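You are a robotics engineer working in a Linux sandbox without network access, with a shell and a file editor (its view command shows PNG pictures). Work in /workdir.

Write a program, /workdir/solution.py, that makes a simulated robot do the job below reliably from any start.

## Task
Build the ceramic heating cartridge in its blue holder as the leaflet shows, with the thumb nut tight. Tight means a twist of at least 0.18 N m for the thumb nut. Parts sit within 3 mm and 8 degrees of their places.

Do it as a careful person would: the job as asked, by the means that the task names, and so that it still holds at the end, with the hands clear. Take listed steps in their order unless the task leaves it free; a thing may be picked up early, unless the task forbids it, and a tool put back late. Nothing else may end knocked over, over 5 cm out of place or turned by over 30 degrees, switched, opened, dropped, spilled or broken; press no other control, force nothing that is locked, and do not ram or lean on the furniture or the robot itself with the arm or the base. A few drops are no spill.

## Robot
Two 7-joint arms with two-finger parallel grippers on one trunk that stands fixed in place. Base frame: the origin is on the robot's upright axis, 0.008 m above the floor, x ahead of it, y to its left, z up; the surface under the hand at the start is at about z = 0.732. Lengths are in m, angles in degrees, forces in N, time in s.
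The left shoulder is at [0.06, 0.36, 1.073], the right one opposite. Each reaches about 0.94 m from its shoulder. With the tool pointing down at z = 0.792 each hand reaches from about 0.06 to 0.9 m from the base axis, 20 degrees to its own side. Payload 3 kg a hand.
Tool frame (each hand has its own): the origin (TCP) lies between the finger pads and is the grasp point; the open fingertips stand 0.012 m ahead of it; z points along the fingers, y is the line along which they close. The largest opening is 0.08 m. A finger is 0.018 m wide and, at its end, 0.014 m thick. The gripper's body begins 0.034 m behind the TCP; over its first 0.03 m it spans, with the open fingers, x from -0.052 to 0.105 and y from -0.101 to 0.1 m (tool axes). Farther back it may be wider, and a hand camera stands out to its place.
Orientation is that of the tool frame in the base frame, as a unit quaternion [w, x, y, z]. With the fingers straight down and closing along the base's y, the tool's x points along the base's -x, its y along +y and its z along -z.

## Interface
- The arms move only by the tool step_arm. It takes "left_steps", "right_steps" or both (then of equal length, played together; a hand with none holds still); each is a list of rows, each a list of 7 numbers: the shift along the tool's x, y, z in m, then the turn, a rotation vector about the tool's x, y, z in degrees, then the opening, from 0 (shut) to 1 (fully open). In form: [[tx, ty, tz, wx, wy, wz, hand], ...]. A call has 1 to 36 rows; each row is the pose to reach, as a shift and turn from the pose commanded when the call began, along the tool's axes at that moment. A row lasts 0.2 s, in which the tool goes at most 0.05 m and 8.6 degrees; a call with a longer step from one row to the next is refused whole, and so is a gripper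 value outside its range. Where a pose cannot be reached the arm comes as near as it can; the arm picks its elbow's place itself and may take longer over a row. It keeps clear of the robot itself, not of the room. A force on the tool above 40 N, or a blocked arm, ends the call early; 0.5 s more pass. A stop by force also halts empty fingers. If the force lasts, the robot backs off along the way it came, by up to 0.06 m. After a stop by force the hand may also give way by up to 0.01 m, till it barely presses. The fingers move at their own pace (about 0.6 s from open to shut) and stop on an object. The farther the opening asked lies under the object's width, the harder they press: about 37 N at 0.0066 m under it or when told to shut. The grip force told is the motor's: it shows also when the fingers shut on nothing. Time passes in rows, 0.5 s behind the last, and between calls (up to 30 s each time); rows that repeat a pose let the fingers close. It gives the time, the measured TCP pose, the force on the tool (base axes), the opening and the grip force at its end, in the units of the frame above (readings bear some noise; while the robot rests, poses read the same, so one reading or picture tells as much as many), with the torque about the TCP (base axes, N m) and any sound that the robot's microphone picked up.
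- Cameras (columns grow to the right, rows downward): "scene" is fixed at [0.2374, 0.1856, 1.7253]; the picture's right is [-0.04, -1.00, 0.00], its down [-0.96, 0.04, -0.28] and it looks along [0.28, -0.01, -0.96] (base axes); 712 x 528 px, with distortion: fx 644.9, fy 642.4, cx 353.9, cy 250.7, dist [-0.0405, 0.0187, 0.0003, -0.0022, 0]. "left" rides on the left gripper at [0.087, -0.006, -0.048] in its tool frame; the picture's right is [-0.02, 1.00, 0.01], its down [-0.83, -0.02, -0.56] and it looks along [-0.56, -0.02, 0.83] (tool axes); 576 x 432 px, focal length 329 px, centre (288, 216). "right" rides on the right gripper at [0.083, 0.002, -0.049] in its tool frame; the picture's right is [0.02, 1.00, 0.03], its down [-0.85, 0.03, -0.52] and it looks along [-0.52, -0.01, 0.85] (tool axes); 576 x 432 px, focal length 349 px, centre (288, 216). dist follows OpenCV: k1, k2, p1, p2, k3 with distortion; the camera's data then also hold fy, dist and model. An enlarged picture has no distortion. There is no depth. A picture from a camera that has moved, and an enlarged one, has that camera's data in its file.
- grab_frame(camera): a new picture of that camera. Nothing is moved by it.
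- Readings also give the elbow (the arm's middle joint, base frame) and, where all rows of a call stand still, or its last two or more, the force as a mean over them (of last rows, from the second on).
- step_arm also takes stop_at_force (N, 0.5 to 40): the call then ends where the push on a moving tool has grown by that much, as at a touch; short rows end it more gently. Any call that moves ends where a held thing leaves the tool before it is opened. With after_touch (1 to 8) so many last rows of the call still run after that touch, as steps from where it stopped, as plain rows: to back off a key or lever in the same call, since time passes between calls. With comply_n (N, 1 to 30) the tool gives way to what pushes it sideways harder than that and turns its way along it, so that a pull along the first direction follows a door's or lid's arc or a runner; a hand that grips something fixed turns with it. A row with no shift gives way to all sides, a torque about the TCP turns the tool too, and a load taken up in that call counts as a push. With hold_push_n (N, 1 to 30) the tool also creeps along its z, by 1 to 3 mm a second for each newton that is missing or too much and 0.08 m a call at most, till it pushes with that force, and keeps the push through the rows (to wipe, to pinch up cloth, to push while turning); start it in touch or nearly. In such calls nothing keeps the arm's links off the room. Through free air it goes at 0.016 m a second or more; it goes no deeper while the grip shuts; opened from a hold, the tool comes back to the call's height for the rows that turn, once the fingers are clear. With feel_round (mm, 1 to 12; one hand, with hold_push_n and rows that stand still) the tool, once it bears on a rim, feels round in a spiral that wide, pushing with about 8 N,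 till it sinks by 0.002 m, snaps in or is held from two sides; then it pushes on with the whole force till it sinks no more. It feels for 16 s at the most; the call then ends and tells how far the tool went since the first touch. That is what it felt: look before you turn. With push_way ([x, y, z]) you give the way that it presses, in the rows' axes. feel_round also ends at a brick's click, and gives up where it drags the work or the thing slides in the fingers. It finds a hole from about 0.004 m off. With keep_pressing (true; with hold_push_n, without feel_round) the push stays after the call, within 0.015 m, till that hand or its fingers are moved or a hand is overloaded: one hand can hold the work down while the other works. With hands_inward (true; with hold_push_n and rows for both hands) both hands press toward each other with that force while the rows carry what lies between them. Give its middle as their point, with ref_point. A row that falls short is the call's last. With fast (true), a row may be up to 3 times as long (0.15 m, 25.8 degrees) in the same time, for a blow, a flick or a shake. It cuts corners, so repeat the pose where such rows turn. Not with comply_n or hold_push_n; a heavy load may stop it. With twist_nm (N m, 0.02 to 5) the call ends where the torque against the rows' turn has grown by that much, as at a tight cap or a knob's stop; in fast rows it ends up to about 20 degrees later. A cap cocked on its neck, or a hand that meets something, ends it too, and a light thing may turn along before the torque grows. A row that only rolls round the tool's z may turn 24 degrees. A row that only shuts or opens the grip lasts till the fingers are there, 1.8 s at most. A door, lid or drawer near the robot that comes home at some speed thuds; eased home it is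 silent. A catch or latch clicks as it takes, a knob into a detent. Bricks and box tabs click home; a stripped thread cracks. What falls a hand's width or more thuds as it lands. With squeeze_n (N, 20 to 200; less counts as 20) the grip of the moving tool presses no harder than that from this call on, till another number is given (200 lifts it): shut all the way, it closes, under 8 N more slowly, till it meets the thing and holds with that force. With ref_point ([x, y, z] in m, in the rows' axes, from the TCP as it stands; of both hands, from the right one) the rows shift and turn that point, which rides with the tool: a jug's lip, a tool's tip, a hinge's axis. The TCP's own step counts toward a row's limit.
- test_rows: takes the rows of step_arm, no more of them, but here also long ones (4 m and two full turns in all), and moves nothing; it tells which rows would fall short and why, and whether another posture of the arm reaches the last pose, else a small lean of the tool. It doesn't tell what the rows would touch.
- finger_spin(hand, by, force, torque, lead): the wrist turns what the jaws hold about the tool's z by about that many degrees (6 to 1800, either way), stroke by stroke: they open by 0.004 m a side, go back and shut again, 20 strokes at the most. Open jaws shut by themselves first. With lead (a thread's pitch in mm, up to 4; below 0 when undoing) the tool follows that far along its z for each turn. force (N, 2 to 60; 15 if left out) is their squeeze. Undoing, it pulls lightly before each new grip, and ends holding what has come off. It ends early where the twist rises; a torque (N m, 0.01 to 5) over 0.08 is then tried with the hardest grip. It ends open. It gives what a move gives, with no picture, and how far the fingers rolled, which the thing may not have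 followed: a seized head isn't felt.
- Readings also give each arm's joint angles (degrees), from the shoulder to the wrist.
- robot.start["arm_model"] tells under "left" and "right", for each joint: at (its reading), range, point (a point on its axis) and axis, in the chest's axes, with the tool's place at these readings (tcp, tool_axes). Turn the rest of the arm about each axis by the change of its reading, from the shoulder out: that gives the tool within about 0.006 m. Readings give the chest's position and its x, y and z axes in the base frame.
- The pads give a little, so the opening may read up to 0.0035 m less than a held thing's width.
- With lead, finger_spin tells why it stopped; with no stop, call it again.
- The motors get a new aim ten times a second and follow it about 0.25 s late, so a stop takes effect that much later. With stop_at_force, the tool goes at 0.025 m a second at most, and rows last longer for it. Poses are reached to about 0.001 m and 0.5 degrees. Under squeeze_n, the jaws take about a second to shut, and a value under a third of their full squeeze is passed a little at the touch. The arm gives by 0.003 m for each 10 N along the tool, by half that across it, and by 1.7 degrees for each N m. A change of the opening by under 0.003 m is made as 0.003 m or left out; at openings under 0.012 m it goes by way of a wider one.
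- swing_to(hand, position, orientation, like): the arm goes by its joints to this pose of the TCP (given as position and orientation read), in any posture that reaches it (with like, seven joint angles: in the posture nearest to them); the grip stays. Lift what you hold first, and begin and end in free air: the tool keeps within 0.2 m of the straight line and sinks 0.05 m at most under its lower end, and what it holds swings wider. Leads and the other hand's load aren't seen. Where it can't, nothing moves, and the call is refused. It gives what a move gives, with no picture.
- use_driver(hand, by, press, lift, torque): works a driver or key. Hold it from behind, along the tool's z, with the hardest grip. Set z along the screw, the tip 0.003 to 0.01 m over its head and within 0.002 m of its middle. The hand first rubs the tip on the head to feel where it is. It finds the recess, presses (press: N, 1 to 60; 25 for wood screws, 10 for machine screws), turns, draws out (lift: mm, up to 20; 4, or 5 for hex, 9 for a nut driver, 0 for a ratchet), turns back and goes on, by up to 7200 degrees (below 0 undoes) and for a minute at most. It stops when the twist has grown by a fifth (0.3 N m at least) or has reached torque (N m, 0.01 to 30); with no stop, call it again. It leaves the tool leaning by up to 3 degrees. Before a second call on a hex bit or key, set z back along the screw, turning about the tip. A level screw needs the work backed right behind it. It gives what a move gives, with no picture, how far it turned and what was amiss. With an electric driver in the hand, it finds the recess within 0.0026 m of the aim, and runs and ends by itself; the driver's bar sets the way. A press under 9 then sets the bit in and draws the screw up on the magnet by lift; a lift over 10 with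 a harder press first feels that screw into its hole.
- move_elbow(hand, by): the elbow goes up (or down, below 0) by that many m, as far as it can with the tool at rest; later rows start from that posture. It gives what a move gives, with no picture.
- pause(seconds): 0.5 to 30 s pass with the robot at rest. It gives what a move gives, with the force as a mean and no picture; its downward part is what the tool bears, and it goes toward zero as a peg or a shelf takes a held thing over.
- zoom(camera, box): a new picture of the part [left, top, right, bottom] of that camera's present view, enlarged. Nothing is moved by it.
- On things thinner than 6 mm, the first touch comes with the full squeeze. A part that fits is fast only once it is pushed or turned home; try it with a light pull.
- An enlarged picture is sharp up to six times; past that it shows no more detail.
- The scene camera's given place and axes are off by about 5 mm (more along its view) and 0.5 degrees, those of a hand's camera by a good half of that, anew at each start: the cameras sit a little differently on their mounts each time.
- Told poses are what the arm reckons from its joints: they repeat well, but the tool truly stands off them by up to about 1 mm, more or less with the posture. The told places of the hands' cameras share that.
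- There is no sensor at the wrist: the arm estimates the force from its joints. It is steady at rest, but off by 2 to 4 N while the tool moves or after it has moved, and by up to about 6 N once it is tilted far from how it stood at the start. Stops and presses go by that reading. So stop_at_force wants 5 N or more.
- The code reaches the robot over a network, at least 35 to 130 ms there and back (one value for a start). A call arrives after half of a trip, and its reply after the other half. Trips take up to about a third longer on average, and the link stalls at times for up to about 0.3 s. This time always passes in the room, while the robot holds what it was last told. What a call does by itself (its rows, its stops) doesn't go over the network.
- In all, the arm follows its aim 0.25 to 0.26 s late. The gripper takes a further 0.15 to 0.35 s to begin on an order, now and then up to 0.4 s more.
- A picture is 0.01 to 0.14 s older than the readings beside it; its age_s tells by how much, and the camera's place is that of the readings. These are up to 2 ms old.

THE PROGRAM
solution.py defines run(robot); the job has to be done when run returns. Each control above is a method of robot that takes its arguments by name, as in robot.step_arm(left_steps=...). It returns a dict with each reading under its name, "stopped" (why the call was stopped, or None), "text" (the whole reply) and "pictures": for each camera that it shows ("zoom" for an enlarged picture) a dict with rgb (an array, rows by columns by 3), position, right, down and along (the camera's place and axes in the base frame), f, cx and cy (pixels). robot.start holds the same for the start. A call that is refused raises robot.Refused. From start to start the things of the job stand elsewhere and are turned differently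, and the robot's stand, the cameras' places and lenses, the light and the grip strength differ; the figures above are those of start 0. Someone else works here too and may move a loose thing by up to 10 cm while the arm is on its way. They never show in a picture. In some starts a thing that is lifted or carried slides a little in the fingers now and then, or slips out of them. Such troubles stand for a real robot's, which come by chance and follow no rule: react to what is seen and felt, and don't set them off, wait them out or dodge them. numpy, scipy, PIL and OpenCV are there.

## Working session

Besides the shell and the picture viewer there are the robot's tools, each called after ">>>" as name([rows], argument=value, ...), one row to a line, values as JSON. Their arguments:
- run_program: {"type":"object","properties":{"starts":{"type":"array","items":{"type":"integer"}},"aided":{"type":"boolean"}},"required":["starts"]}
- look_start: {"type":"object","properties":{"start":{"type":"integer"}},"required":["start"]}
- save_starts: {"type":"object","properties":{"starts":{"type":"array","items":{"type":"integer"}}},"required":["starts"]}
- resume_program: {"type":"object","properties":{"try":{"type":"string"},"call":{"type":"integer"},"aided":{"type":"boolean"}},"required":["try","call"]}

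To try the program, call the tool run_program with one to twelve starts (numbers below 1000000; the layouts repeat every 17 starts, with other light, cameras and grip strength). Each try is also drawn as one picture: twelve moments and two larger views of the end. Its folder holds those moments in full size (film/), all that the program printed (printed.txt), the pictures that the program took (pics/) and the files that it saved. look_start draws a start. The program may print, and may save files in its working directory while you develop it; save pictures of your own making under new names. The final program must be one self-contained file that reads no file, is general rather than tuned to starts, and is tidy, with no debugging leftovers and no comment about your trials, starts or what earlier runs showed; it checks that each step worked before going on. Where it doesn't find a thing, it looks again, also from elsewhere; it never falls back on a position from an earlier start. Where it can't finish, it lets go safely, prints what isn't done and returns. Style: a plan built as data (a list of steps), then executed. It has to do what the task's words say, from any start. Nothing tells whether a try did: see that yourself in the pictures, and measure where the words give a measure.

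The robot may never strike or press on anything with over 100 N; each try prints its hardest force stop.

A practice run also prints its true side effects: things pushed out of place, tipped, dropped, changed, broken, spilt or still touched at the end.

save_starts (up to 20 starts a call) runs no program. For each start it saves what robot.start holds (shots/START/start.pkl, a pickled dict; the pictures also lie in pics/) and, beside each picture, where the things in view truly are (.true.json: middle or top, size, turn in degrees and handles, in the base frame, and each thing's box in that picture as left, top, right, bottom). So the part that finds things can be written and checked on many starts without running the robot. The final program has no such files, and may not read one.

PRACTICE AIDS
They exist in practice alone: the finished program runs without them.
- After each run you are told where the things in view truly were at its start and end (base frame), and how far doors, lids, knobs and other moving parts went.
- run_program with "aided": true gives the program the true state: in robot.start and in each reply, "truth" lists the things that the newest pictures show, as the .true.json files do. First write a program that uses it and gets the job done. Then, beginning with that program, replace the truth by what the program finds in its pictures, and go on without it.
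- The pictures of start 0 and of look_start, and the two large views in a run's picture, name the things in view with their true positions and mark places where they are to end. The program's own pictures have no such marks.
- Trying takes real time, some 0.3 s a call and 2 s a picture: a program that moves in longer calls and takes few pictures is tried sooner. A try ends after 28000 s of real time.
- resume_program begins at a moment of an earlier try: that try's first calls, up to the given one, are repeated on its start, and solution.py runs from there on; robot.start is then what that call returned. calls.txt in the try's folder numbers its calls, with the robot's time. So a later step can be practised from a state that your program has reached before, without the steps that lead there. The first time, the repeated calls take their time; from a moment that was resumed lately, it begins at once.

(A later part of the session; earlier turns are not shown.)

```bash
cd /workdir && cat src/50_pilot.py src/55_survey.py src/60_grasp.py
```

```text
# ---------------------------------------------------------------- moving over the bench

class Worker(Arm):
    """An arm that knows the bench and thinks its moves through before it makes them."""

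    MARGIN = 3.0

    def __init__(self, robot, side, readings, bench):
        super().__init__(robot, side, readings)
        chest = Pose(np.array(readings["chest position"]) * 1000, np.array(readings["chest axes"]).T)
        self.linkage = Linkage(readings["arm_model"][side], chest, side)
        self.bench, self.partner = bench, None
        self.load = self.grip = None  # the thing in the fingers, and its pose in the tool frame
        self.calibrated = False

    @property
    def home(self):
        """Where the arm waits, out of its partner's way."""
        shoulder = Pose(self.linkage.shoulder).at_height(BENCH_HEIGHT + 360).p
        if self.side == "right":
            return np.array([*(shoulder + [390, -90, 0]), 20, 0])
        inward = max(230 - self.bench.from_wall(shoulder), 0)
        return np.array([*(shoulder - self.bench.front * 440 - self.bench.left * inward), -45, 0])

    @property
    def held(self):
        return self.pose @ self.grip

    def bulk(self):
        links = balls(self.linkage.links(self.joints[None])[0], Linkage.LINK_RADII + 25)
        return np.vstack([links, balls([self.pose.place(UP * -70)], 150)])

    def raised(self, stances, height):
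        """The stances lifted to a height, and drawn in a little where the arm is stretched far."""
        lift, inward = np.maximum(height - stances[:, 2:3], 0), self.linkage.shoulder[:2] - stances[:, :2]
        slant = np.clip((np.linalg.norm(inward, axis=1, keepdims=True) - 700) / 400, 0, 0.2)
        return np.c_[stances[:, :2] + unit(inward) * slant * lift, stances[:, 2:]] + RISE * lift

    def route(self, joints, start, goal, height):
        """The corners of the ways up, across and down, turning as the wrist's range allows."""
        shoulder = self.linkage.shoulder[:2]
        swing = wrap(bearing(goal[:, :2] - shoulder) - bearing(start[:, :2] - shoulder))
        middle = start[:, 3] + swing + self.linkage.roll_sense * (self.linkage.limits[:, 6].mean() - joints[:, 6])
        goal = np.c_[goal[:, :3], middle + wrap(goal[:, 3] - middle), goal[:, 4]]
        straight = ((apart(start, goal) < 12) & (abs(goal - start)[:, 3:].max(axis=1) < 12))[:, None]
        return [start, *(np.where(straight, start, self.raised(stance, height)) for stance in (start, goal)), goal]

    def room_for_hand(self, stances, opening, obstacles):
        """How far the hand keeps from the obstacles and the wall in each stance."""
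        positions, axes, boxes = stances[:, :3], tool_axes(*stances[:, 3:].T), hand_boxes(opening)
        offsets = obstacles[:, :3] - positions[:, None]
        rows, columns = np.nonzero(np.linalg.norm(offsets + 50 * axes[:, None, :, 2], axis=2) < 170 + obstacles[:, 3])
        local = np.einsum("ni,nij->nj", offsets[rows, columns], axes[rows])
        corners = np.vstack([box_corners(*box) for box in boxes])
        room = self.bench.from_wall(positions[:, None] + corners @ axes.swapaxes(1, 2)).min(axis=1)
        np.minimum.at(room, rows, box_gaps(boxes, local) - obstacles[columns, 3])
        return room

    def room_for_links(self, joints, obstacles):
        centres = self.linkage.links(joints)
        tall = obstacles[obstacles[:, 2] > self.bench.height + 70]
        gaps = (cdist(centres.reshape(-1, 3), tall[:, :3]) - tall[:, 3]).min(axis=1).reshape(len(joints), -1)
        gaps = np.min([gaps, self.bench.from_wall(centres), centres[..., 2] - self.bench.height - 20], axis=0)
        return (gaps - Linkage.LINK_RADII - 8).min(axis=1)

    def rehearse(self, stops, height=None):
        """The least room on each of many tours, negative where the arm can't make it.

        A stop is (a stance for each tour, the opening on the way there, a place that may be touched).
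        """
        count = len(stops[0][0])
        joints, stance = np.tile(self.joints, (count, 1)), np.tile(self.pose.stance, (count, 1))
        room = np.full(count, 30.0)
        for goal, opening, touching in stops:
            obstacles = np.vstack([self.bench.obstacles(but=touching), self.partner.bulk()])
            for corner in self.route(joints, stance, goal, height or self.bench.travel_height)[1:]:
                steps = int(np.ceil(np.max(abs(corner - stance) / [45, 45, 60, 20, 20]) - 1e-3))
                for stance in np.linspace(stance, corner, steps + 1)[1:]:
                    joints, leeway = self.linkage.follow(joints, stance[:, :3], tool_axes(*stance[:, 3:].T))
                    room = np.min([room, leeway, self.room_for_links(joints, obstacles),
                                   self.room_for_hand(stance, opening, obstacles)], axis=0)
                if room.max() < 0:
                    return room
        return room

    def travel(self, goal, touching=None, height=None):
        """Goes up, across and down to a stance, by way of the home stance if need be."""
        for tour in ([goal], [self.home, goal]):
            if self.rehearse([(stop[None], self.width, touching) for stop in tour], height)[0] >= 0:
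                for stop in tour:
                    self.glide(stop, height)
                return
        raise Setback(f"the {self.side} arm has no free way to {goal[:3].round()}")

    def glide(self, goal, height=None):
        """Follows the route to a stance without asking whether it is free."""
        corners = np.vstack(self.route(self.joints[None], self.aim.stance[None], goal[None],
                                       height or self.bench.travel_height))
        pace, poses = 25 if self.load else 35, []
        for start, end in zip(corners, corners[1:]):
            rows = max(np.linalg.norm((end - start)[:3]) / pace, np.linalg.norm((end - start)[3:]) / 7)
            poses += [Pose.of(stance) for stance in np.linspace(start, end, int(rows + 1.999))[1:]]
        stopped = self.play(poses)
        if stopped:
            raise Setback(f"the {self.side} arm was stopped on its way: {stopped}")

    def rise(self):
        """Goes up to where the hand clears everything on the bench."""
        if self.pose.p[2] < self.bench.travel_height - 2:
            self.move(Pose.of(self.raised(self.aim.stance[None], self.bench.travel_height)[0]), 12)

    def relax(self):
        """Turns the elbow back up, the raised hand staying put, when it has crept round to one side."""
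        if abs(self.joints[2]) < 20:
            return
        self.rise()
        obstacles = np.vstack([self.bench.obstacles(), self.partner.bulk()])
        for _ in range(round(abs(self.joints[2]) / 22)):
            twist = np.clip(self.joints[2], -22, 22)
            joints, leeway = self.linkage.follow(self.joints[None] + [twist, 0, -twist, 0, 0, 0, 0],
                                                 self.pose.p[None], self.pose.R[None], rounds=8)
            if leeway[0] < 5 or self.room_for_links(joints, obstacles)[0] < 0:
                return
            self.call("swing_to", hand=self.side, position=self.readings[f"{self.side}_position"],
                      orientation=self.readings[f"{self.side}_orientation"], like=joints[0].tolist())

    def vantage(self, point, height, yaw, lean=0.0, off_centre=(0, 0)):
        """The stance at a height from which the camera has a point in view."""
        camera = Pose(R=tool_axes(yaw, lean)) @ self.mount
        sight = camera.R @ [*off_centre, 1]
        return np.array([*(point - camera.p - sight * (point[2] - camera.p[2] - height) / sight[2]), yaw, lean])

    def tour(self, stances):
        """Stops at those of the stances that can be reached, in one sweep of the wrist."""
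        stances, count = np.array(stances), len(stances)
        now = np.tile(self.pose.stance, (count, 1))
        turn = self.route(np.tile(self.joints, (count, 1)), now, stances, 0)[-1][:, 3] - now[:, 3]
        for stance in stances[np.argsort(turn if turn.min() + turn.max() > 0 else -turn)]:
            self.relax()
            if len(self.reachable([stance])):
                self.glide(stance)
                yield stance

    def reachable(self, stances):
        stances = np.array(stances)
        return stances[self.rehearse([(stances, self.width, None)]) > 12]


# ---------------------------------------------------------------- getting to know the bench

SURVEY_HEIGHT = BENCH_HEIGHT + 330
# For calibrating: the tool's lean, its height (from 0 to 1), and where in the picture the thing is to lie.
VANTAGES = ((0, 0.0, (0, 0)), (45, 0.8, (-0.25, -0.1)), (-20, 0.5, (0.25, -0.35)), (35, 0.1, (0.1, 0.1)),
            (0, 1.0, (-0.1, -0.4)))


def measure(arm, shape, pose, freedom, span=6, turns=(0,)):
    """Takes an enlarged picture of a thing near a pose; returns its pose and the share that fits."""
    scale = arm.bench.scale
    view = arm.look(pose.place(UP * shape.face * scale * 0.6), shape.radius * scale + span + 5)
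    if span:
        pose = search(view, shape, pose, scale, span, turns, grid=0.5 if shape.radius < 30 else 1.0)
    return fit([view], shape, pose, scale, freedom, 1.5 if span else 1.0)


def calibrate(arm, shape, pose, low, high):
    """Looks at a thing from all round, and finds the camera's seat that makes the views agree.

    Returns the thing's pose and the kit's scale.
    """
    scale, stances = arm.bench.scale, []
    middle, span = pose.place(UP * shape.face * scale), 10 if arm.calibrated else 24
    for number, (lean, rise, off_centre) in enumerate(VANTAGES):
        free = arm.reachable([arm.vantage(middle, low + rise * (high - low), yaw + 70 * number, lean, off_centre)
                              for yaw in range(0, 360, 30)])
        stances += list(free[::max((len(free) + 1) // 2, 1)])
    views = [(arm.pose @ arm.told_mount, arm.look(middle, shape.radius * scale + span)) for _ in arm.tour(stances)]
    for span in (span, 4, 2):
        sightings = []
        for camera, view in views:
            found = search(view, shape, pose, scale, span, (-2, 0, 2), grid=shape.radius / 50)
            found, support = fit([view], shape, found, scale, FREE, 1.5)
            if support > 0.4:
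                sightings.append((camera, view.pose.inverse() @ found @ Pose(UP * shape.face * scale)))
        if len(sightings) < 5:
            raise Setback(f"the {shape.name} was not seen clearly from enough sides")
        error, face, factor, scatter = reconcile(sightings)
        scale *= factor
        pose = face.shifted(-UP * shape.face * scale)
        for camera, view in views:
            view.pose = camera @ error
    if scatter > 1 + (high - pose.p[2]) / 200:
        raise Setback(f"the views of the {shape.name} don't agree")
    arm.mount_error, arm.calibrated = error, True
    return pose, scale


def reconcile(sightings):
    """From (told camera pose, level face as seen by it): the camera's error, the face's pose,
    the factor by which all is larger than assumed, and how far the sightings still scatter."""
    def faces(guess):
        poses = [camera @ Pose(guess[:3], rotation(guess[3:6])) @ Pose(seen.p * guess[6], seen.R)
                 for camera, seen in sightings]
        yaws = poses[0].yaw + wrap(np.array([pose.yaw for pose in poses]) - poses[0].yaw)
        return np.array([pose.p for pose in poses]), yaws, np.degrees([pose.R[:2, 2] for pose in poses])

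    def disagreement(guess):
        places, yaws, tilts = faces(guess)
        return np.r_[(places - places.mean(axis=0)).ravel() / 0.4, (yaws - yaws.mean()) / 0.2, tilts.ravel() / 0.4,
                     guess[:3] / 5, guess[3:6] / 0.4]

    best = least_squares(disagreement, [0, 0, 0, 0, 0, 0, 1.0], x_scale="jac").x
    best = least_squares(disagreement, best, loss="soft_l1", f_scale=2, x_scale="jac").x
    places, yaws, _ = faces(best)
    face = Pose(np.median(places, axis=0), rotation(UP * np.median(yaws)))
    return Pose(best[:3], rotation(best[3:6])), face, best[6], np.median(np.linalg.norm(places - face.p, axis=1))


def scan(arm, view, near=None, looks=2):
    """Takes a close look at whatever a view shows that isn't well known, and anew at all near one place."""
    bench = arm.bench
    spots = spot_things(view, bench)

    def bare(place):
        return all(apart(spot, place) > 34 for spot in spots)

    def doubtful(thing):
        place = thing.pose.p
        return (view.shows(circle(place + UP * 14, 22, 8)[:, :3]).mean() > 0.7 and bench.lies_open(place, view.pose.p)
                and (len(thing.votes) < looks or bare(place) or near is not None and apart(place, near) < 130))

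    sure = [thing for thing in bench.loose if not doubtful(thing)]
    for place in [thing.pose.p for thing in bench.loose if thing not in sure] + spots:
        if any(apart(place, thing.pose.p) < thing.shape.radius + 12 for thing in sure):
            continue
        found = recognise(arm.look(place + UP * 12, 50), place, bench.scale)
        if found:
            sure.append(bench.note(*found))
        elif bare(place):
            bench.loose = [thing for thing in bench.loose if apart(thing.pose.p, place) > 1]


def panorama(arm, centre, yaws):
    """Views all round from above a place on the bench."""
    for _ in arm.tour([[*(centre + heading(yaw) * 80)[:2], SURVEY_HEIGHT, yaw, 0] for yaw in yaws]):
        yield arm.look()


def look_for(arm, wanted, first=None):
    """Looks the bench over, from one station after another, till the wanted parts are known."""
    bench = arm.bench
    stations = [bench.holder.p + bench.left * aside + bench.front * forth
                for aside, forth in ((0, 0), (-220, 60), (140, 40), (-60, 150), (-120, -60))]
    if first is not None:
        for stance in arm.reachable([arm.vantage(first, bench.travel_height, arm.pose.yaw + turn, 15)
                                     for turn in (0, 60, -60, 120, -120)])[:2]:
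            arm.travel(stance)
            scan(arm, arm.look(), first)
            if not missing(bench, wanted):
                return
    for number, station in enumerate(stations):
        for view in panorama(arm, station, bearing(bench.left) + np.arange(0, 360, 60) + 20 * number):
            scan(arm, view, looks=2 + number)
            if not missing(bench, wanted):
                return


def missing(bench, wanted):
    return [shape for shape in KINDS if len(bench.all_of(shape)) < wanted.count(shape)]


# ---------------------------------------------------------------- choosing a grasp

HOVER = 45.0
LEANS = (45, 30, 15, 0, -10, -20)
GENTLE_FALL = 75.0


@dataclass
class Transfer:
    """How a thing is taken, and how far it is turned on the way to its goal."""
    thing: Thing
    grasp: np.ndarray
    turn: float


def approach_opening(shape, scale):
    return 34.0 if shape is HEAD else 2 * shape.radius * scale + 14


def guided_depth(grip, scale):
    """How far a held part can be led down the rod before the rod or a pin would meet the hand."""
    depths = np.arange(0.0, ROD_TOP)
    ends = np.array([[0, 0, ROD_TOP], [-PIN_OFFSET, 0, PIN_TOP], [PIN_OFFSET, 0, PIN_TOP]]) - UP * ROD_TOP
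    gaps = box_gaps(hand_boxes(0)[4:], grip.place(ends * scale + depths[:, None, None] * UP))
    free = np.all(gaps > np.array([ROD_RADIUS, PIN_RADIUS, PIN_RADIUS]) + 2.5, axis=1)
    return depths[np.argmin(np.append(free, False)) - 1]


def grasps(thing, scale, leans):
    """The stances in which the fingers could take a thing."""
    shape, stances = thing.shape, []
    for lean, yaw in itertools.product(leans, range(0, 360, 15)):
        fingertip = 12 * np.cos(np.radians(lean)) + 9 * abs(np.sin(np.radians(lean)))
        if shape is HEAD:
            height = PIN_TOP * scale + fingertip + 5
        else:
            height = max(shape.height * scale - (4 if shape.pin_holes else 1), fingertip + 1.5)
        stances.append([*(thing.pose.p + UP * height + heading(yaw) * 3 * (shape in CERAMICS and lean > 30)), yaw, lean])
    return np.array(stances)


def plan_transfer(arm, things, goal, keyed, leans, most_fall=None):
    """The best way to bring one of the things to a goal pose, or None.

    A keyed thing has to arrive turned like the goal, give or take half a turn. With most_fall the
    goal is the rod's tip, and the thing is led down till it has no more than that left to slide.
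    """
    bench, best, least_cost = arm.bench, None, np.inf
    for thing in things:
        opening, options = approach_opening(thing.shape, bench.scale), []
        stances = grasps(thing, bench.scale, leans)
        rooms = arm.room_for_hand(stances, opening, bench.obstacles(but=thing.pose.p))
        for stance in stances[rooms >= arm.MARGIN]:
            grip, depth, fall = Pose.of(stance).inverse() @ thing.pose, 0, 0
            if most_fall:
                depth = min(guided_depth(grip, bench.scale), bench.bare_rod)
                fall = bench.bare_rod - depth
                if fall > most_fall:
                    continue
            cost = max(fall - 40, 0) + abs(stance[4]) / 2 + abs(wrap(stance[3] - arm.pose.yaw)) / 20
            for turn in wrap(goal.yaw - thing.pose.yaw + np.array([0, 180])) if keyed else (0, -70, 70, -140, 140):
                end = Pose(goal.p - UP * depth, thing.pose.turned(UP * turn).R) @ grip.inverse()
                options.append((cost + abs(turn) / 30, stance, turn, end.stance))
        options.sort(key=lambda option: option[0])
        for first in range(0, len(options), 60):
            costs, starts, turns, ends = map(np.array, zip(*options[first:first + 60]))
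            if costs[0] >= least_cost - 5:
                break
            over_goal = sighting_stance(ends, bench) if most_fall else ends + RISE * HOVER
            rooms = arm.rehearse([(starts + RISE * HOVER, opening, None), (starts, opening, thing.pose.p),
                                  (starts + RISE * HOVER, opening, thing.pose.p), (over_goal, opening, thing.pose.p),
                                  (ends, opening, goal.p)])
            costs = np.where(rooms >= arm.MARGIN, costs + 2 * np.maximum(15 - rooms, 0), np.inf)
            if costs.min() < least_cost:
                best, least_cost = Transfer(thing, starts[costs.argmin()], turns[costs.argmin()]), costs.min()
    return best


def sighting_stance(stance, bench):
    """The stance over the rod from which the camera sees the tip past the held part."""
    aside = np.insert(heading(stance[..., 3]), [3, 3], 0, axis=-1) * np.clip(stance[..., 4:] * 1.2, 0, 55)
    return stance + aside + RISE * (bench.travel_height - 6 - stance[..., 2:3])


def free_places(bench, shoulder):
    """Places round the holder to put a thing down, the roomiest and handiest first."""
    places = np.vstack([circle(bench.holder.p, radius, 18)[:, :3] for radius in (140, 180, 220)])
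    obstacles = bench.obstacles()
    room = np.minimum((apart(places[:, None], obstacles) - obstacles[:, 3]).min(axis=1), bench.from_edges(places) - 20)
    merit = np.minimum(room, 90) - abs(apart(places, shoulder) - 540) / 4
    return [places[index] for index in np.argsort(-merit) if room[index] > 40]
```

```bash
cd /workdir && cat src/70_job.py src/80_plan.py
```

```text
# ---------------------------------------------------------------- the job

class Job:
    """The steps of the job and their checks. The left arm builds; the right one fetches."""

    def __init__(self, robot, parts):
        self.bench, readings = Bench(), dict(robot.start)
        self.arm, self.helper = (Worker(robot, side, readings, self.bench) for side in ("left", "right"))
        self.arm.partner, self.helper.partner = self.helper, self.arm
        self.parts, self.nut_tight = parts, False

    @property
    def still_loose(self):
        return self.parts[(self.bench.head is not None) + len(self.bench.stack):]

    # -- getting ready

    def find_holder(self):
        arm, bench = self.arm, self.bench
        self.helper.glide(self.helper.home, SURVEY_HEIGHT)
        arm.set_opening(arm.FULL_OPENING)
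        for x, aside in ((500, -140), (500, -20), (520, -280), (420, -140), (600, -140), (500, -420)):
            arm.glide(np.array([x, arm.linkage.shoulder[1] + aside, SURVEY_HEIGHT, 0, 12]), SURVEY_HEIGHT)
            score, pose, scale = find_holder(arm.look())
            if score > 0.52:
                bench.holder, bench.scale = pose, scale
                return
        raise Setback("the blue holder is not in sight")

    def survey(self):
        arm, bench = self.arm, self.bench
        views = list(panorama(arm, bench.holder.p, bearing(bench.left) + np.arange(0, 360, 60)))
        views += panorama(arm, bench.holder.p - bench.left * 200, bearing(bench.left) - np.array([130, 190]))
        self.map_bench(views)
        before = arm.mount_error
        bench.holder, scale = calibrate(arm, HOLDER, bench.holder, SURVEY_HEIGHT - 40, SURVEY_HEIGHT + 20)
        bench.set_level(bench.holder.p[2], scale)
        for view in views:
            view.pose = view.pose @ before.inverse() @ arm.mount_error
        self.map_bench(views)

    def map_bench(self, views):
        bench = self.bench
        bench.left_edge = find_bench_edge(views, bench.holder.p, bench.left) or 300.0
        bench.front_edge = find_bench_edge(views, bench.holder.p, bench.front) or bench.UNSEEN_EDGE
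        bench.fixtures = find_fixtures(views, bench)

    def find_parts(self):
        look_for(self.arm, self.still_loose)

    def sharpen_sight(self):
        """Calibrates the camera once more, from close by, on the ceramic piece that stands most free."""
        arm, bench = self.arm, self.bench
        tall = bench.obstacles()[bench.obstacles()[:, 2] > bench.height + 60]

        def room(thing):
            return min(apart(tall, thing.pose.p).min(), bench.from_wall(thing.pose.p) - 100,
                       820 - apart(thing.pose.p, arm.linkage.shoulder)) - 40 * thing.shape.grooves

        thing = max((thing for thing in bench.loose if thing.shape in CERAMICS), key=room)
        try:
            thing.pose, scale = calibrate(arm, thing.shape, thing.pose, bench.height + 85, bench.height + 150)
        except Setback:
            look_for(arm, self.still_loose, thing.pose.p)
            raise
        bench.set_level(thing.pose.p[2], scale)

    # -- handling

    def take(self, shape, goal, **terms):
        """Picks up a part of this kind so that it can be brought to a goal; returns its pose there."""
        arm, bench = self.arm, self.bench
        for _ in range(6):
            if not bench.all_of(shape):
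                look_for(arm, self.still_loose)
            if not bench.all_of(shape):
                raise Setback(f"no {shape.name} is in sight")
            arm.relax()
            plan = functools.partial(plan_transfer, arm, goal=goal, **terms)
            transfer = plan(bench.all_of(shape))
            if transfer is None:
                self.bring_nearer(bench.all_of(shape))
            elif transfer := self.pick_up(arm, transfer, plan):
                return Pose(goal.p, transfer.thing.pose.turned(UP * transfer.turn).R)
        raise Setback(f"the {shape.name} could not be picked up")

    def pick_up(self, arm, transfer, plan):
        """Hovers over a thing, looks again, takes it and lifts it. Returns the transfer as made, or None."""
        bench, thing = self.bench, transfer.thing
        shape = thing.shape
        arm.opening = approach_opening(shape, bench.scale)
        for _ in range(3):
            arm.travel(transfer.grasp + RISE * HOVER)
            expected = thing.pose
            if not self.confirm(arm, thing) or thing.shape is not shape:
                if missing(bench, self.still_loose):
                    look_for(arm, self.still_loose, expected.p)
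                return None
            grasp = transfer.grasp + np.append(thing.pose.p - expected.p, [0, 0])
            room = arm.room_for_hand(grasp[None], arm.opening, bench.obstacles(but=thing.pose.p))[0]
            turned = abs(wrap(thing.pose.yaw - expected.yaw, 180)) if shape in (HEAD, *CERAMICS) else 0
            if apart(thing.pose.p, expected.p) < 6 and turned < 6 and room > 1.5:
                break
            transfer = plan([thing])
            if transfer is None:
                return None
        else:
            return None
        if arm.move(Pose.of(grasp + RISE * 24), 12) or arm.move(Pose.of(grasp), 5, stop_at_force=8):
            if arm.pose.p[2] > grasp[2] + 2:
                raise Setback(f"the fingers met something beside the {shape.name}")
        arm.set_opening(0)
        arm.load, arm.grip = thing, arm.pose.inverse() @ thing.pose
        bench.loose.remove(thing)
        self.check_grip(arm, ON_TABLE)
        thing.pose = arm.held
        arm.move(arm.aim.shifted(UP * HOVER), 12)
        self.check_load(arm)
        return transfer

    def confirm(self, arm, thing):
        """Looks at a thing from close by, and at what stands round it."""
        bench = self.bench
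        scan(arm, arm.look(), thing.pose.p)
        if thing not in bench.loose:
            return False
        if thing.shape is HEAD:
            block = measure(arm, HEAD_BLOCK, thing.pose, ON_TABLE, 10, range(-45, 45, 5))[0]
            views = head_views(arm, block)
            pose, support = max((fit(views, HEAD, block.turned(UP * turn), bench.scale, ON_TABLE) for turn in (0, 90)),
                                key=lambda result: result[1])
        else:
            pose, support = measure(arm, thing.shape, thing.pose, ON_TABLE, 3)
        if support < 0.35:
            bench.loose.remove(thing)
            return False
        thing.pose = pose.at_height(bench.height)
        return True

    def check_load(self, arm):
        shape = arm.load.shape
        if arm.width < (1.2 * ROD_RADIUS if shape is HEAD else 1.5 * shape.radius):
            arm.load = None
            raise Setback(f"the {shape.name} is not in the fingers")

    def check_grip(self, arm, freedom):
        """Sees how the thing lies in the fingers."""
        self.check_load(arm)
        shape = arm.load.shape
        if shape is HEAD:
            pose, support = fit(head_views(arm, arm.held), HEAD, arm.held, self.bench.scale, freedom, 2.0)
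        else:
            pose, support = measure(arm, shape, arm.held, freedom, 5)
        if support < 0.3:
            raise Setback(f"the {shape.name} does not lie in the fingers as it should")
        arm.grip = arm.pose.inverse() @ pose

    def put_down(self, arm, pose):
        """Stands the held thing on the bench."""
        thing, stance = arm.load, (pose @ arm.grip.inverse()).stance
        arm.travel(stance + RISE * HOVER)
        self.check_load(arm)
        arm.move(Pose.of(stance + RISE * 12), 12)
        arm.move(Pose.of(stance - RISE * 1.5), 2, stop_at_force=6)
        thing.pose = pose
        self.bench.loose.append(thing)
        self.let_go(arm)
        arm.move(arm.aim.shifted(UP * HOVER), 12)

    def let_go(self, arm):
        arm.set_opening(approach_opening(arm.load.shape, self.bench.scale))
        arm.load = None

    def bring_nearer(self, things):
        """Moves one of the things to where the left hand can take it as it needs to."""
        places = free_places(self.bench, self.arm.linkage.shoulder)
        for arm in (self.arm, self.helper):
            if arm is self.helper:
                self.arm.travel(self.arm.home)
                places = [place for place in places if apart(place, arm.linkage.shoulder) < 720]
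            for place in places[:4]:
                plan = functools.partial(plan_transfer, arm, goal=Pose(place), keyed=False,
                                         leans=LEANS[things[0].shape is HEAD:])
                transfer = plan(things)
                if transfer is None:
                    continue
                if not arm.calibrated:
                    thing = transfer.thing
                    calibrate(arm, thing.shape, thing.pose, self.bench.height + 100, self.bench.height + 160)
                    transfer = plan([thing])
                if transfer := transfer and self.pick_up(arm, transfer, plan):
                    self.put_down(arm, Pose(place, transfer.thing.pose.turned(UP * transfer.turn).R))
                self.helper.travel(self.helper.home)
                return
        raise Setback(f"neither hand can get at the {things[0].shape.name}")

    def bring(self, pose, pace, **options):
        """Moves the held thing straight to a pose."""
        return self.arm.move(pose @ self.arm.grip.inverse(), pace, **options)

    def lower(self, pose, pace):
        """Lowers the held thing till it bears on something; tells whether it got to the pose."""
        at_rest = self.arm.force[2]
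        for _ in range(4):
            height = self.arm.pose.p[2]
            if not self.bring(pose, pace, stop_at_force=6):
                return True
            if self.arm.force[2] > at_rest + 5 or height - self.arm.pose.p[2] < 2.5:
                break
        return False

    # -- building

    def seat_head(self):
        arm, bench = self.arm, self.bench
        seat = self.take(HEAD, bench.holder.shifted(UP * POCKET_FLOOR * bench.scale), keyed=True, leans=LEANS[1:])
        arm.travel((seat.shifted(UP * (HOVER - POCKET_FLOOR)) @ arm.grip.inverse()).stance, height=arm.pose.p[2])
        for height in (24, 17):
            self.check_grip(arm, FREE)
            holder, support = measure(arm, HOLDER, bench.holder, ON_TABLE, 0)
            seat = aligned((holder if support > 0.25 else bench.holder).at_height(seat.p[2]), arm.held)
            self.bring(seat.shifted(UP * height), 5)
        self.bring(seat.shifted(UP * 14), 3)
        self.lower(seat.shifted(UP * -3), 2)
        if arm.held.p[2] > seat.p[2] + 4:
            raise Setback("the terminal head caught on the pocket's rim")
        self.let_go(arm)
        bench.head = seat
        arm.rise()

    def thread(self, shape):
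        """Leads a part down the rod, as far as the hand can follow it, and lets it go."""
        arm, bench = self.arm, self.bench
        self.take_to_rod(shape)
        self.let_go(arm)
        bench.stack.append(shape)
        arm.rise()

    def take_to_rod(self, shape):
        arm, bench = self.arm, self.bench
        tip = self.take(shape, bench.head.shifted(UP * ROD_TOP * bench.scale), keyed=shape.pin_holes,
                        leans=(0,) if shape is NUT else LEANS, most_fall=GENTLE_FALL)
        arm.travel(sighting_stance((tip @ arm.grip.inverse()).stance, bench), touching=tip.p)
        for _ in range(4):
            self.check_grip(arm, FREE if shape.pin_holes else ON_TABLE)
            self.sight_rod()
            tip = bench.head.shifted(UP * ROD_TOP * bench.scale)
            tip = aligned(tip, arm.held) if shape.pin_holes else Pose(tip.p, rotation(UP * arm.held.yaw))
            for height in (12, 6, 2):
                self.bring(tip.shifted(UP * height), 10)
            depth = min(guided_depth(arm.grip, bench.scale), bench.bare_rod + 1)
            if self.lower(tip.shifted(UP * -6), 2):
                self.lower(tip.shifted(UP * -depth), 3)
            reached = tip.p[2] - arm.held.p[2]
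            if shape is NUT or reached > min(depth - 4, (ROD_TOP - PIN_TOP) * bench.scale + 7):
                return
            arm.move(arm.aim.at_height(bench.travel_height - 6), 5)
            arm.move(Pose.of(sighting_stance((tip @ arm.grip.inverse()).stance, bench)), 12)
        raise Setback(f"the {shape.name} would not go down the rod")

    def sight_rod(self):
        arm, bench = self.arm, self.bench
        shape = replace(ROD_TIP, foot=max(ROD_TIP.foot, bench.stack_top / bench.scale + 1))
        view = arm.look(bench.head.place(np.outer([ROD_TIP.foot + 5, ROD_TOP], UP) * bench.scale), 16)
        pose, support = fit([view], shape, search(view, shape, bench.head, bench.scale, 3, grid=0.25), bench.scale, UPRIGHT)
        if support > 0.3:
            bench.head = pose.at_height(bench.head.p[2])

    def top_part_sits(self):
        """Whether the part last put on is seen where it belongs."""
        arm, bench = self.arm, self.bench
        if not bench.stack:
            pose, support = fit(head_views(arm, bench.head), HEAD, bench.head, bench.scale, FREE, 2.0)
            return support > 0.3 and np.linalg.norm(pose.p - bench.head.p) < 3.5 and pose.tilt < 2
        shape = bench.stack[-1]
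        place = bench.head.shifted(UP * (bench.stack_top - shape.height * bench.scale))
        pose, support = measure(arm, shape, place, LEVEL, 0)
        return support > 0.3 and np.linalg.norm(pose.p - place.p) < 3

    def screw_on_nut(self):
        arm, bench = self.arm, self.bench
        self.take_to_rod(NUT)
        arm.load = None
        bench.stack.append(NUT)
        for _ in range(10):
            reply = arm.call("finger_spin", hand=arm.side, by=1440, lead=THREAD_PITCH, torque=NUT_TORQUE)
            if reply["stopped"]:
                break
        arm.set_opening(approach_opening(NUT, bench.scale))
        arm.move(arm.aim.at_height(bench.travel_height), 12)

    def stand_clear(self):
        for arm in (self.helper, self.arm):
            arm.travel(arm.home)

    def recover(self):
        """Frees the hands after a setback."""
        for arm in (self.helper, self.arm):
            if not arm.load and arm.width < 30:
                arm.set_opening(34)
            arm.rise()
            if arm.load:
                place = free_places(self.bench, arm.linkage.shoulder)[0]
                self.put_down(arm, Pose(place, rotation(UP * arm.held.yaw)))
            if arm is self.helper:
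                arm.travel(arm.home)


def head_views(arm, pose):
    scale = arm.bench.scale
    return [arm.look(pose.place(UP * 20), 50), arm.look(pose.place(np.outer([135, 195], UP) * scale), 18)]


def aligned(goal, pose):
    """The goal, or the goal turned by half a turn, whichever is nearer to a pose."""
    return goal if abs(wrap(goal.yaw - pose.yaw)) < 90 else goal.turned(UP * 180)


# ---------------------------------------------------------------- the plan

@dataclass(frozen=True)
class Step:
    title: str
    action: Callable
    arguments: tuple = ()
    check: Callable = None


STACK = (SPACER, SPACER, SEGMENT, SEGMENT, SEGMENT, SEGMENT, END_PIECE, WASHER)
PLAN = [
    Step("find the holder", Job.find_holder),
    Step("survey the bench", Job.survey),
    Step("find the parts", Job.find_parts),
    Step("calibrate the camera from close by", Job.sharpen_sight),
    Step("seat the terminal head in the holder", Job.seat_head, check=Job.top_part_sits),
    *(Step(f"thread on a {shape.name}", Job.thread, (shape,), Job.top_part_sits) for shape in STACK),
    Step("screw the thumb nut tight", Job.screw_on_nut, check=Job.top_part_sits),
    Step("take the hands away", Job.stand_clear),
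]
ATTEMPTS = 3


def carry_out(job, step):
    for _ in range(ATTEMPTS):
        try:
            step.action(job, *step.arguments)
            if step.check is None or step.check(job):
                return True
            print("check failed")
            return True
        except Setback as setback:
            print(f"{step.title}: {setback}")
            job.recover()
    return False


def run(robot):
    job = Job(robot, [HEAD, *STACK, NUT])
    for number, step in enumerate(PLAN):
        if not carry_out(job, step):
            print("Not done:", "; ".join(step.title for step in PLAN[number:]))
            return
        print("Done:", step.title)
```

```bash
cd /workdir && cat dev/dbg.py dev/build.sh dev/ed.py dev/mock.py dev/lib.py; ls runs | tail -20
```

```text
# ======== development harness (not part of the solution)
import pickle as _pk, time as _time, traceback as _tb, sys as _sys
from PIL import Image as _Im
np.set_printoptions(precision=2,suppress=True,linewidth=200)
Pose.__repr__=lambda s:f"<{s.p.round(2)} yaw {s.yaw:.1f} z {s.R[:2,2].round(3)}>"
_n=[0]; _log=open('log.txt','w'); _t0=_time.time()
_print=print
def dbg(*a): _print(*a,file=_log,flush=True)
def print(*a):
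    if not str(a[0]).startswith('Done'): _print(*a)
    dbg('PRINT',*a,'[%.0fs]'%(_time.time()-_t0))
def overlay(view,shape,pose,scale,text=''):
    im=np.clip(view.rgb*(1.3 if view.rgb.mean()<90 else 1),0,255).astype(np.uint8)
    if shape:
        P,_=view.outline(shape,pose,scale)
        for u,s in zip(view.project(P),view.shows(P)):
            if np.abs(u).max()<5000: cv2.circle(im,tuple(np.round(u).astype(int).tolist()),1,(0,255,0) if s else (255,0,0),-1)
    cv2.putText(im,text,(4,im.shape[0]-8),0,0.6,(0,255,255),2)
    return im
_fit=fit; DBG={'fit':True}
def fit(views,shape,pose,scale,freedom,reach=1.0):
    r=_fit(views,shape,pose,scale,freedom,reach)
    if DBG['fit']:
        _n[0]+=1; f=_sys._getframe(1)
        while f.f_code.co_name in('measure','<genexpr>','<listcomp>'): f=f.f_back
        dbg(f'  fit#{_n[0]}',f.f_code.co_name,shape.name,r[0],'sup %.2f'%r[1],'moved',r[0].p-pose.p)
        for k,v in enumerate(views):
            _Im.fromarray(overlay(v,shape,r[0],scale,f'{_n[0]} {shape.name} {r[1]:.2f}')).save(f'fit{_n[0]:03d}_{k}.jpg',quality=88)
    else: DBG['sup'].append(round(r[1],2))
    return r
_rec=recognise
def recognise(view,place,scale,*a):
    DBG['fit']=False; DBG['sup']=[]; r=_rec(view,place,scale,*a); DBG['fit']=True; _n[0]+=1
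    dbg(f'  rec#{_n[0]}',place.round(),r and r[0].name,r and r[1],DBG['sup'])
    _Im.fromarray(overlay(view,*(r or (None,None)),scale,f'{_n[0]} {r and r[0].name}')).save(f'fit{_n[0]:03d}_0.jpg',quality=80)
    return r
def _wrap(name,show,owner=None):
    f=getattr(owner,name) if owner else globals()[name]
    def g(*a,**k):
        t=_time.time(); r=f(*a,**k); dbg(' ',name.upper(),show(r,*a),'(%.1fs)'%(_time.time()-t)); return r
    setattr(owner,name,g) if owner else globals().__setitem__(name,g)
_wrap('calibrate',lambda r,arm,*a:(r,arm.mount_error.p,rotation_vector(arm.mount_error.R)))
_wrap('find_holder',lambda r,*a:r)
_wrap('find_bench_edge',lambda r,*a:r)
_wrap('plan_transfer',lambda r,arm,*a:(arm.side,r and (r.thing.shape.name,r.grasp,r.turn)))
_wrap('look_for',lambda r,arm,*a:[(t.shape.name[:5],len(t.votes),t.pose.p[:2].round().tolist()) for t in arm.bench.loose])
_call=Arm.call
def _c(self,control,**a):
    r=_call(self,control,**a); s=self.side
    ex=[l for l in r['text'].split('\n') if not l.startswith(('left_','right_','time_s','chest','left joints','right joints'))]
    o={k:v for k,v in a.items() if not k.endswith('_steps') and k not in('position','orientation','like','hand')}
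    dbg(f"#{self.robot.count} t={r.get('time_s')} {s[0]} {control} n={len(a.get(s+'_steps',[]))} {o or ''} p={self.pose.p} yaw {self.pose.yaw:.1f} lean {self.pose.lean:.1f} w={self.width:.1f} F={self.force} q={self.joints.round(0).astype(int)}",(r['stopped'] or '')[:110],[e for e in ex if e!=r['stopped']] or '')
    return r
Arm.call=_c
class _Counted:
    def __init__(s,robot): s.r=robot; s.count=0; s.start=robot.start; s.Refused=robot.Refused
    def __getattr__(s,name):
        def g(**k):
            s.count+=1; r=getattr(s.r,name)(**k)
            if 'truth' in r and name in('zoom','grab_frame'): DBG['truth']=r['truth']
            return r
        return g
_init=Job.__init__
def _i(self,*a): _init(self,*a); DBG['job']=self
Job.__init__=_i
_run=run
def run(robot):
    try: _run(_Counted(robot))
    except Exception: print(_tb.format_exc())
    j=DBG['job']; P=lambda p:p and (p.p,p.R); b=j.bench
    _pk.dump(dict(height=b.height,scale=b.scale,holder=P(b.holder),head=P(b.head),edges=(b.left_edge,b.front_edge),fixtures=b.fixtures,loose=[(t.shape.name,P(t.pose)) for t in b.loose],stack=[s.name for s in b.stack],readings={k:v for k,v in j.arm.readings.items() if k!='pictures'},mount=[(P(a.told_mount),P(a.mount_error)) for a in (j.arm,j.helper)]),open('state.pkl','wb'))
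#!/bin/bash
cd /workdir; if [ "$1" = final ]; then cat src/*.py > solution.py; else cat src/*.py dev/dbg.py $@ > solution.py; fi; python3 -m py_compile solution.py && wc -l solution.py
import glob
def sub(f,a,b):
    f=glob.glob(f'/workdir/src/{f}*.py')[0] if f[0].isdigit() else '/workdir/'+f
    s=open(f).read(); assert s.count(a)==1,(f,s.count(a),a[:60]); open(f,'w').write(s.replace(a,b))
def span(f,a,z,b):
    f=glob.glob(f'/workdir/src/{f}*.py')[0]
    s=open(f).read(); assert s.count(a)==1,(f,s.count(a),a); i=s.index(a); j=s.index(z,i+1) if z else len(s); open(f,'w').write(s[:i]+b+s[j:])
"""offline planner test with perfect vision"""
exec(open('/workdir/dev/lib.py').read())
cv2.setNumThreads(1)
from multiprocessing import Pool
import os
OUT=pickle.load(open('/tmp/out.pkl','rb'))
def world(s):
    f=f'/tmp/world{s}.pkl'
    if not os.path.exists(f):
        D=data(s); V=[mkview(r) for r in D['wide']]
        B=Bench(); B.holder=Pose(*OUT[s][:2]); B.scale=OUT[s][2]; B.height=B.holder.p[2]; B.left_edge,B.front_edge=350,300
        pickle.dump((D['start'],D['truth'],find_fixtures(V,B)),open(f,'wb'))
    return pickle.load(open(f,'rb'))
class Mock:
    def __init__(s,start):
        s.start=start; s.S=dict(start); ch=Pose(np.array(start['chest position'])*1e3); s.rows=0; s.bad=0
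        s.K={a:Linkage(start['arm_model'][a],ch,a) for a in('left','right')}
    def pose(s,a): return Pose(np.array(s.S[a+'_position'])*1e3,Rotation.from_quat(np.roll(s.S[a+'_orientation'],-1)).as_matrix())
    def grab_frame(s,camera):
        c=s.pose(camera)@Pose([87,0,-48],Rotation.from_matrix(np.array([[0,1,0],[-.83,0,-.56],[-.56,0,.83]]).T).as_matrix())
        return {'pictures':{camera:dict(position=c.p/1e3,right=c.R[:,0],down=c.R[:,1],along=c.R[:,2],f=340,cx=288,cy=216,rgb=np.zeros((8,8,3)))}}
    def step_arm(s,**k):
        a='left' if 'left_steps' in k else 'right'; P0=s.pose(a); q=np.array([s.S[a+'_joint angles']])
        for r in k[a+'_steps']:
            P=P0@Pose(np.array(r[:3])*1e3,rotation(r[3:6])); q,ok=s.K[a].follow(q,P.p[None],P.R[None]); s.rows+=1
            s.bad+=np.linalg.norm(s.K[a].forward(q)[2][0]-P.p)>1
        s.S.update({a+'_position':P.p/1e3,a+'_orientation':np.roll(Rotation.from_matrix(P.R).as_quat(),1),a+'_joint angles':q[0],a+'_width':r[6]*.08 or s.w/1e3,'stopped':None}); return s.S
    def swing_to(s,hand,like,**k): s.S[hand+'_joint angles']=like; return s.S
    def finger_spin(s,**k): return {**s.S,'stopped':'twist'}
    def pause(s,**k): return s.S
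def sim(a):
    s,seed=a; start,T,F=world(s); R=Mock(start); J=Job(R,[HEAD,*STACK,NUT]); B=J.bench; rng=np.random.default_rng(seed*100+s)
    B.holder=Pose(*OUT[s][:2]); B.scale=OUT[s][2]; B.height=B.holder.p[2]; B.left_edge,B.front_edge=350,300; B.fixtures=F
    for t in T:
        for k in KINDS:
            if k.name==t['name']: B.note(k,Pose(np.array(t['centre'])*1e3,rotation(UP*(t['yaw']+(rng.uniform(0,180) if seed else 0)))))
    if seed:
        for t in B.loose:
            for _ in range(20):
                p=t.pose.p+heading(rng.uniform(0,360))*rng.uniform(30,100); O=B.obstacles(but=t.pose.p)
                if (apart(O,p)-O[:,3]).min()>t.shape.radius+8 and B.from_edges(p)>30: t.pose=Pose(p,t.pose.R); break
    notes=[]; G=globals(); pt=PT
    def plan(arm,things,*a,**k):
        r=pt(arm,things,*a,**k)
        if r: R.w=5.6 if r.thing.shape is HEAD else r.thing.shape.radius*2; notes.append(('' if k.get('most_fall') or k['keyed'] else '>'+arm.side[0].upper())+r.thing.shape.name[:3]+'%d'%r.grasp[4])
        return r
    G['plan_transfer']=plan; G['calibrate']=lambda *a:None; G['measure']=lambda arm,shape,pose,*a:(pose,1.)
    Job.confirm=lambda *a:True; Job.check_grip=lambda *a:None; Job.sight_rod=lambda *a:None; Job.top_part_sits=lambda *a:True
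    t0=time.time(); J.helper.glide(J.helper.home,SURVEY_HEIGHT); J.arm.glide(np.array([*B.holder.p[:2],1060,-40,0]),1060)
    for shape in [HEAD,*STACK,NUT]:
        try: J.seat_head() if shape is HEAD else J.thread(shape)
        except Setback as e:
            notes.append(f'FAIL {e} '+str([(np.round([-(t.pose.p-B.holder.p)@B.front,(t.pose.p-B.holder.p)@B.left]).tolist(),t.pose.p[:2].round().tolist()) for t in B.all_of(shape)])); break
    print(a,' '.join(notes),'rows',R.rows,'bad',R.bad,'%.0fs'%(time.time()-t0),flush=True)
    return J if __name__!='__main__' else None
PT=plan_transfer
if __name__=='__main__':
    with Pool(2) as P: P.map(sim,[(s,int(k)) for k in sys.argv[1:] for s in range(10,27)],1)
import glob,pickle,sys,time
exec(''.join(open(f).read() for f in sorted(glob.glob('/workdir/src/*.py'))))
from PIL import Image
sys.path.insert(0,'/workdir/dev')
from mont import mont
np.set_printoptions(precision=2,suppress=True,linewidth=200)
Pose.__repr__=lambda s:f"<{s.p.round(2)} yaw {s.yaw:.1f} z {s.R[:,2].round(3)}>"
def data(s): return pickle.load(open(sorted(glob.glob(f'/workdir/runs/*_start{s}/data.pkl'))[-1],'rb'))
def mkview(rec,err=None):
    pic,p,R,w=rec[:4]; v=View(pic,camera_pose(pic)@(err or Pose())); P=Pose(p,R)
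    for side in (-1,1):
        inner=side*(w/2-.5)
        v.hide(P.place(np.vstack([box_corners((-10,10),(inner,inner+side*16),(-9,13)),box_corners((-12,12),(inner+side*8,inner+side*30),(-36,))])))
    return v
def overlay(view,shape,pose,scale,text='',im=None):
    if im is None: im=np.clip(view.rgb*(1.3 if view.rgb.mean()<90 else 1),0,255).astype(np.uint8)
    P,_=view.outline(shape,pose,scale)
    for u,s in zip(view.project(P),view.shows(P)):
        if np.abs(u).max()<5000: cv2.circle(im,tuple(np.round(u).astype(int).tolist()),1,(0,255,0) if s else (255,0,0),-1)
    cv2.putText(im,text,(4,im.shape[0]-8),0,0.6,(0,255,255),2)
    return im
010_start12
010_start13
010_start14
010_start15
010_start16
010_start17
010_start18
011_start19
011_start20
011_start21
011_start22
011_start23
011_start24
011_start25
011_start26
012_start0
013_start0
013_start1
013_start16
013_start7
```

View /workdir/start0/pics/000_scene.png

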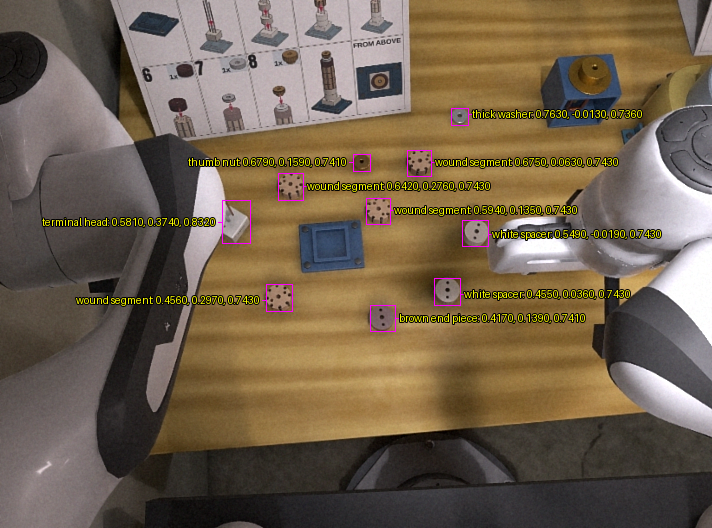

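```bash
cd /workdir && dev/build.sh
```

```text
1651 solution.py
```

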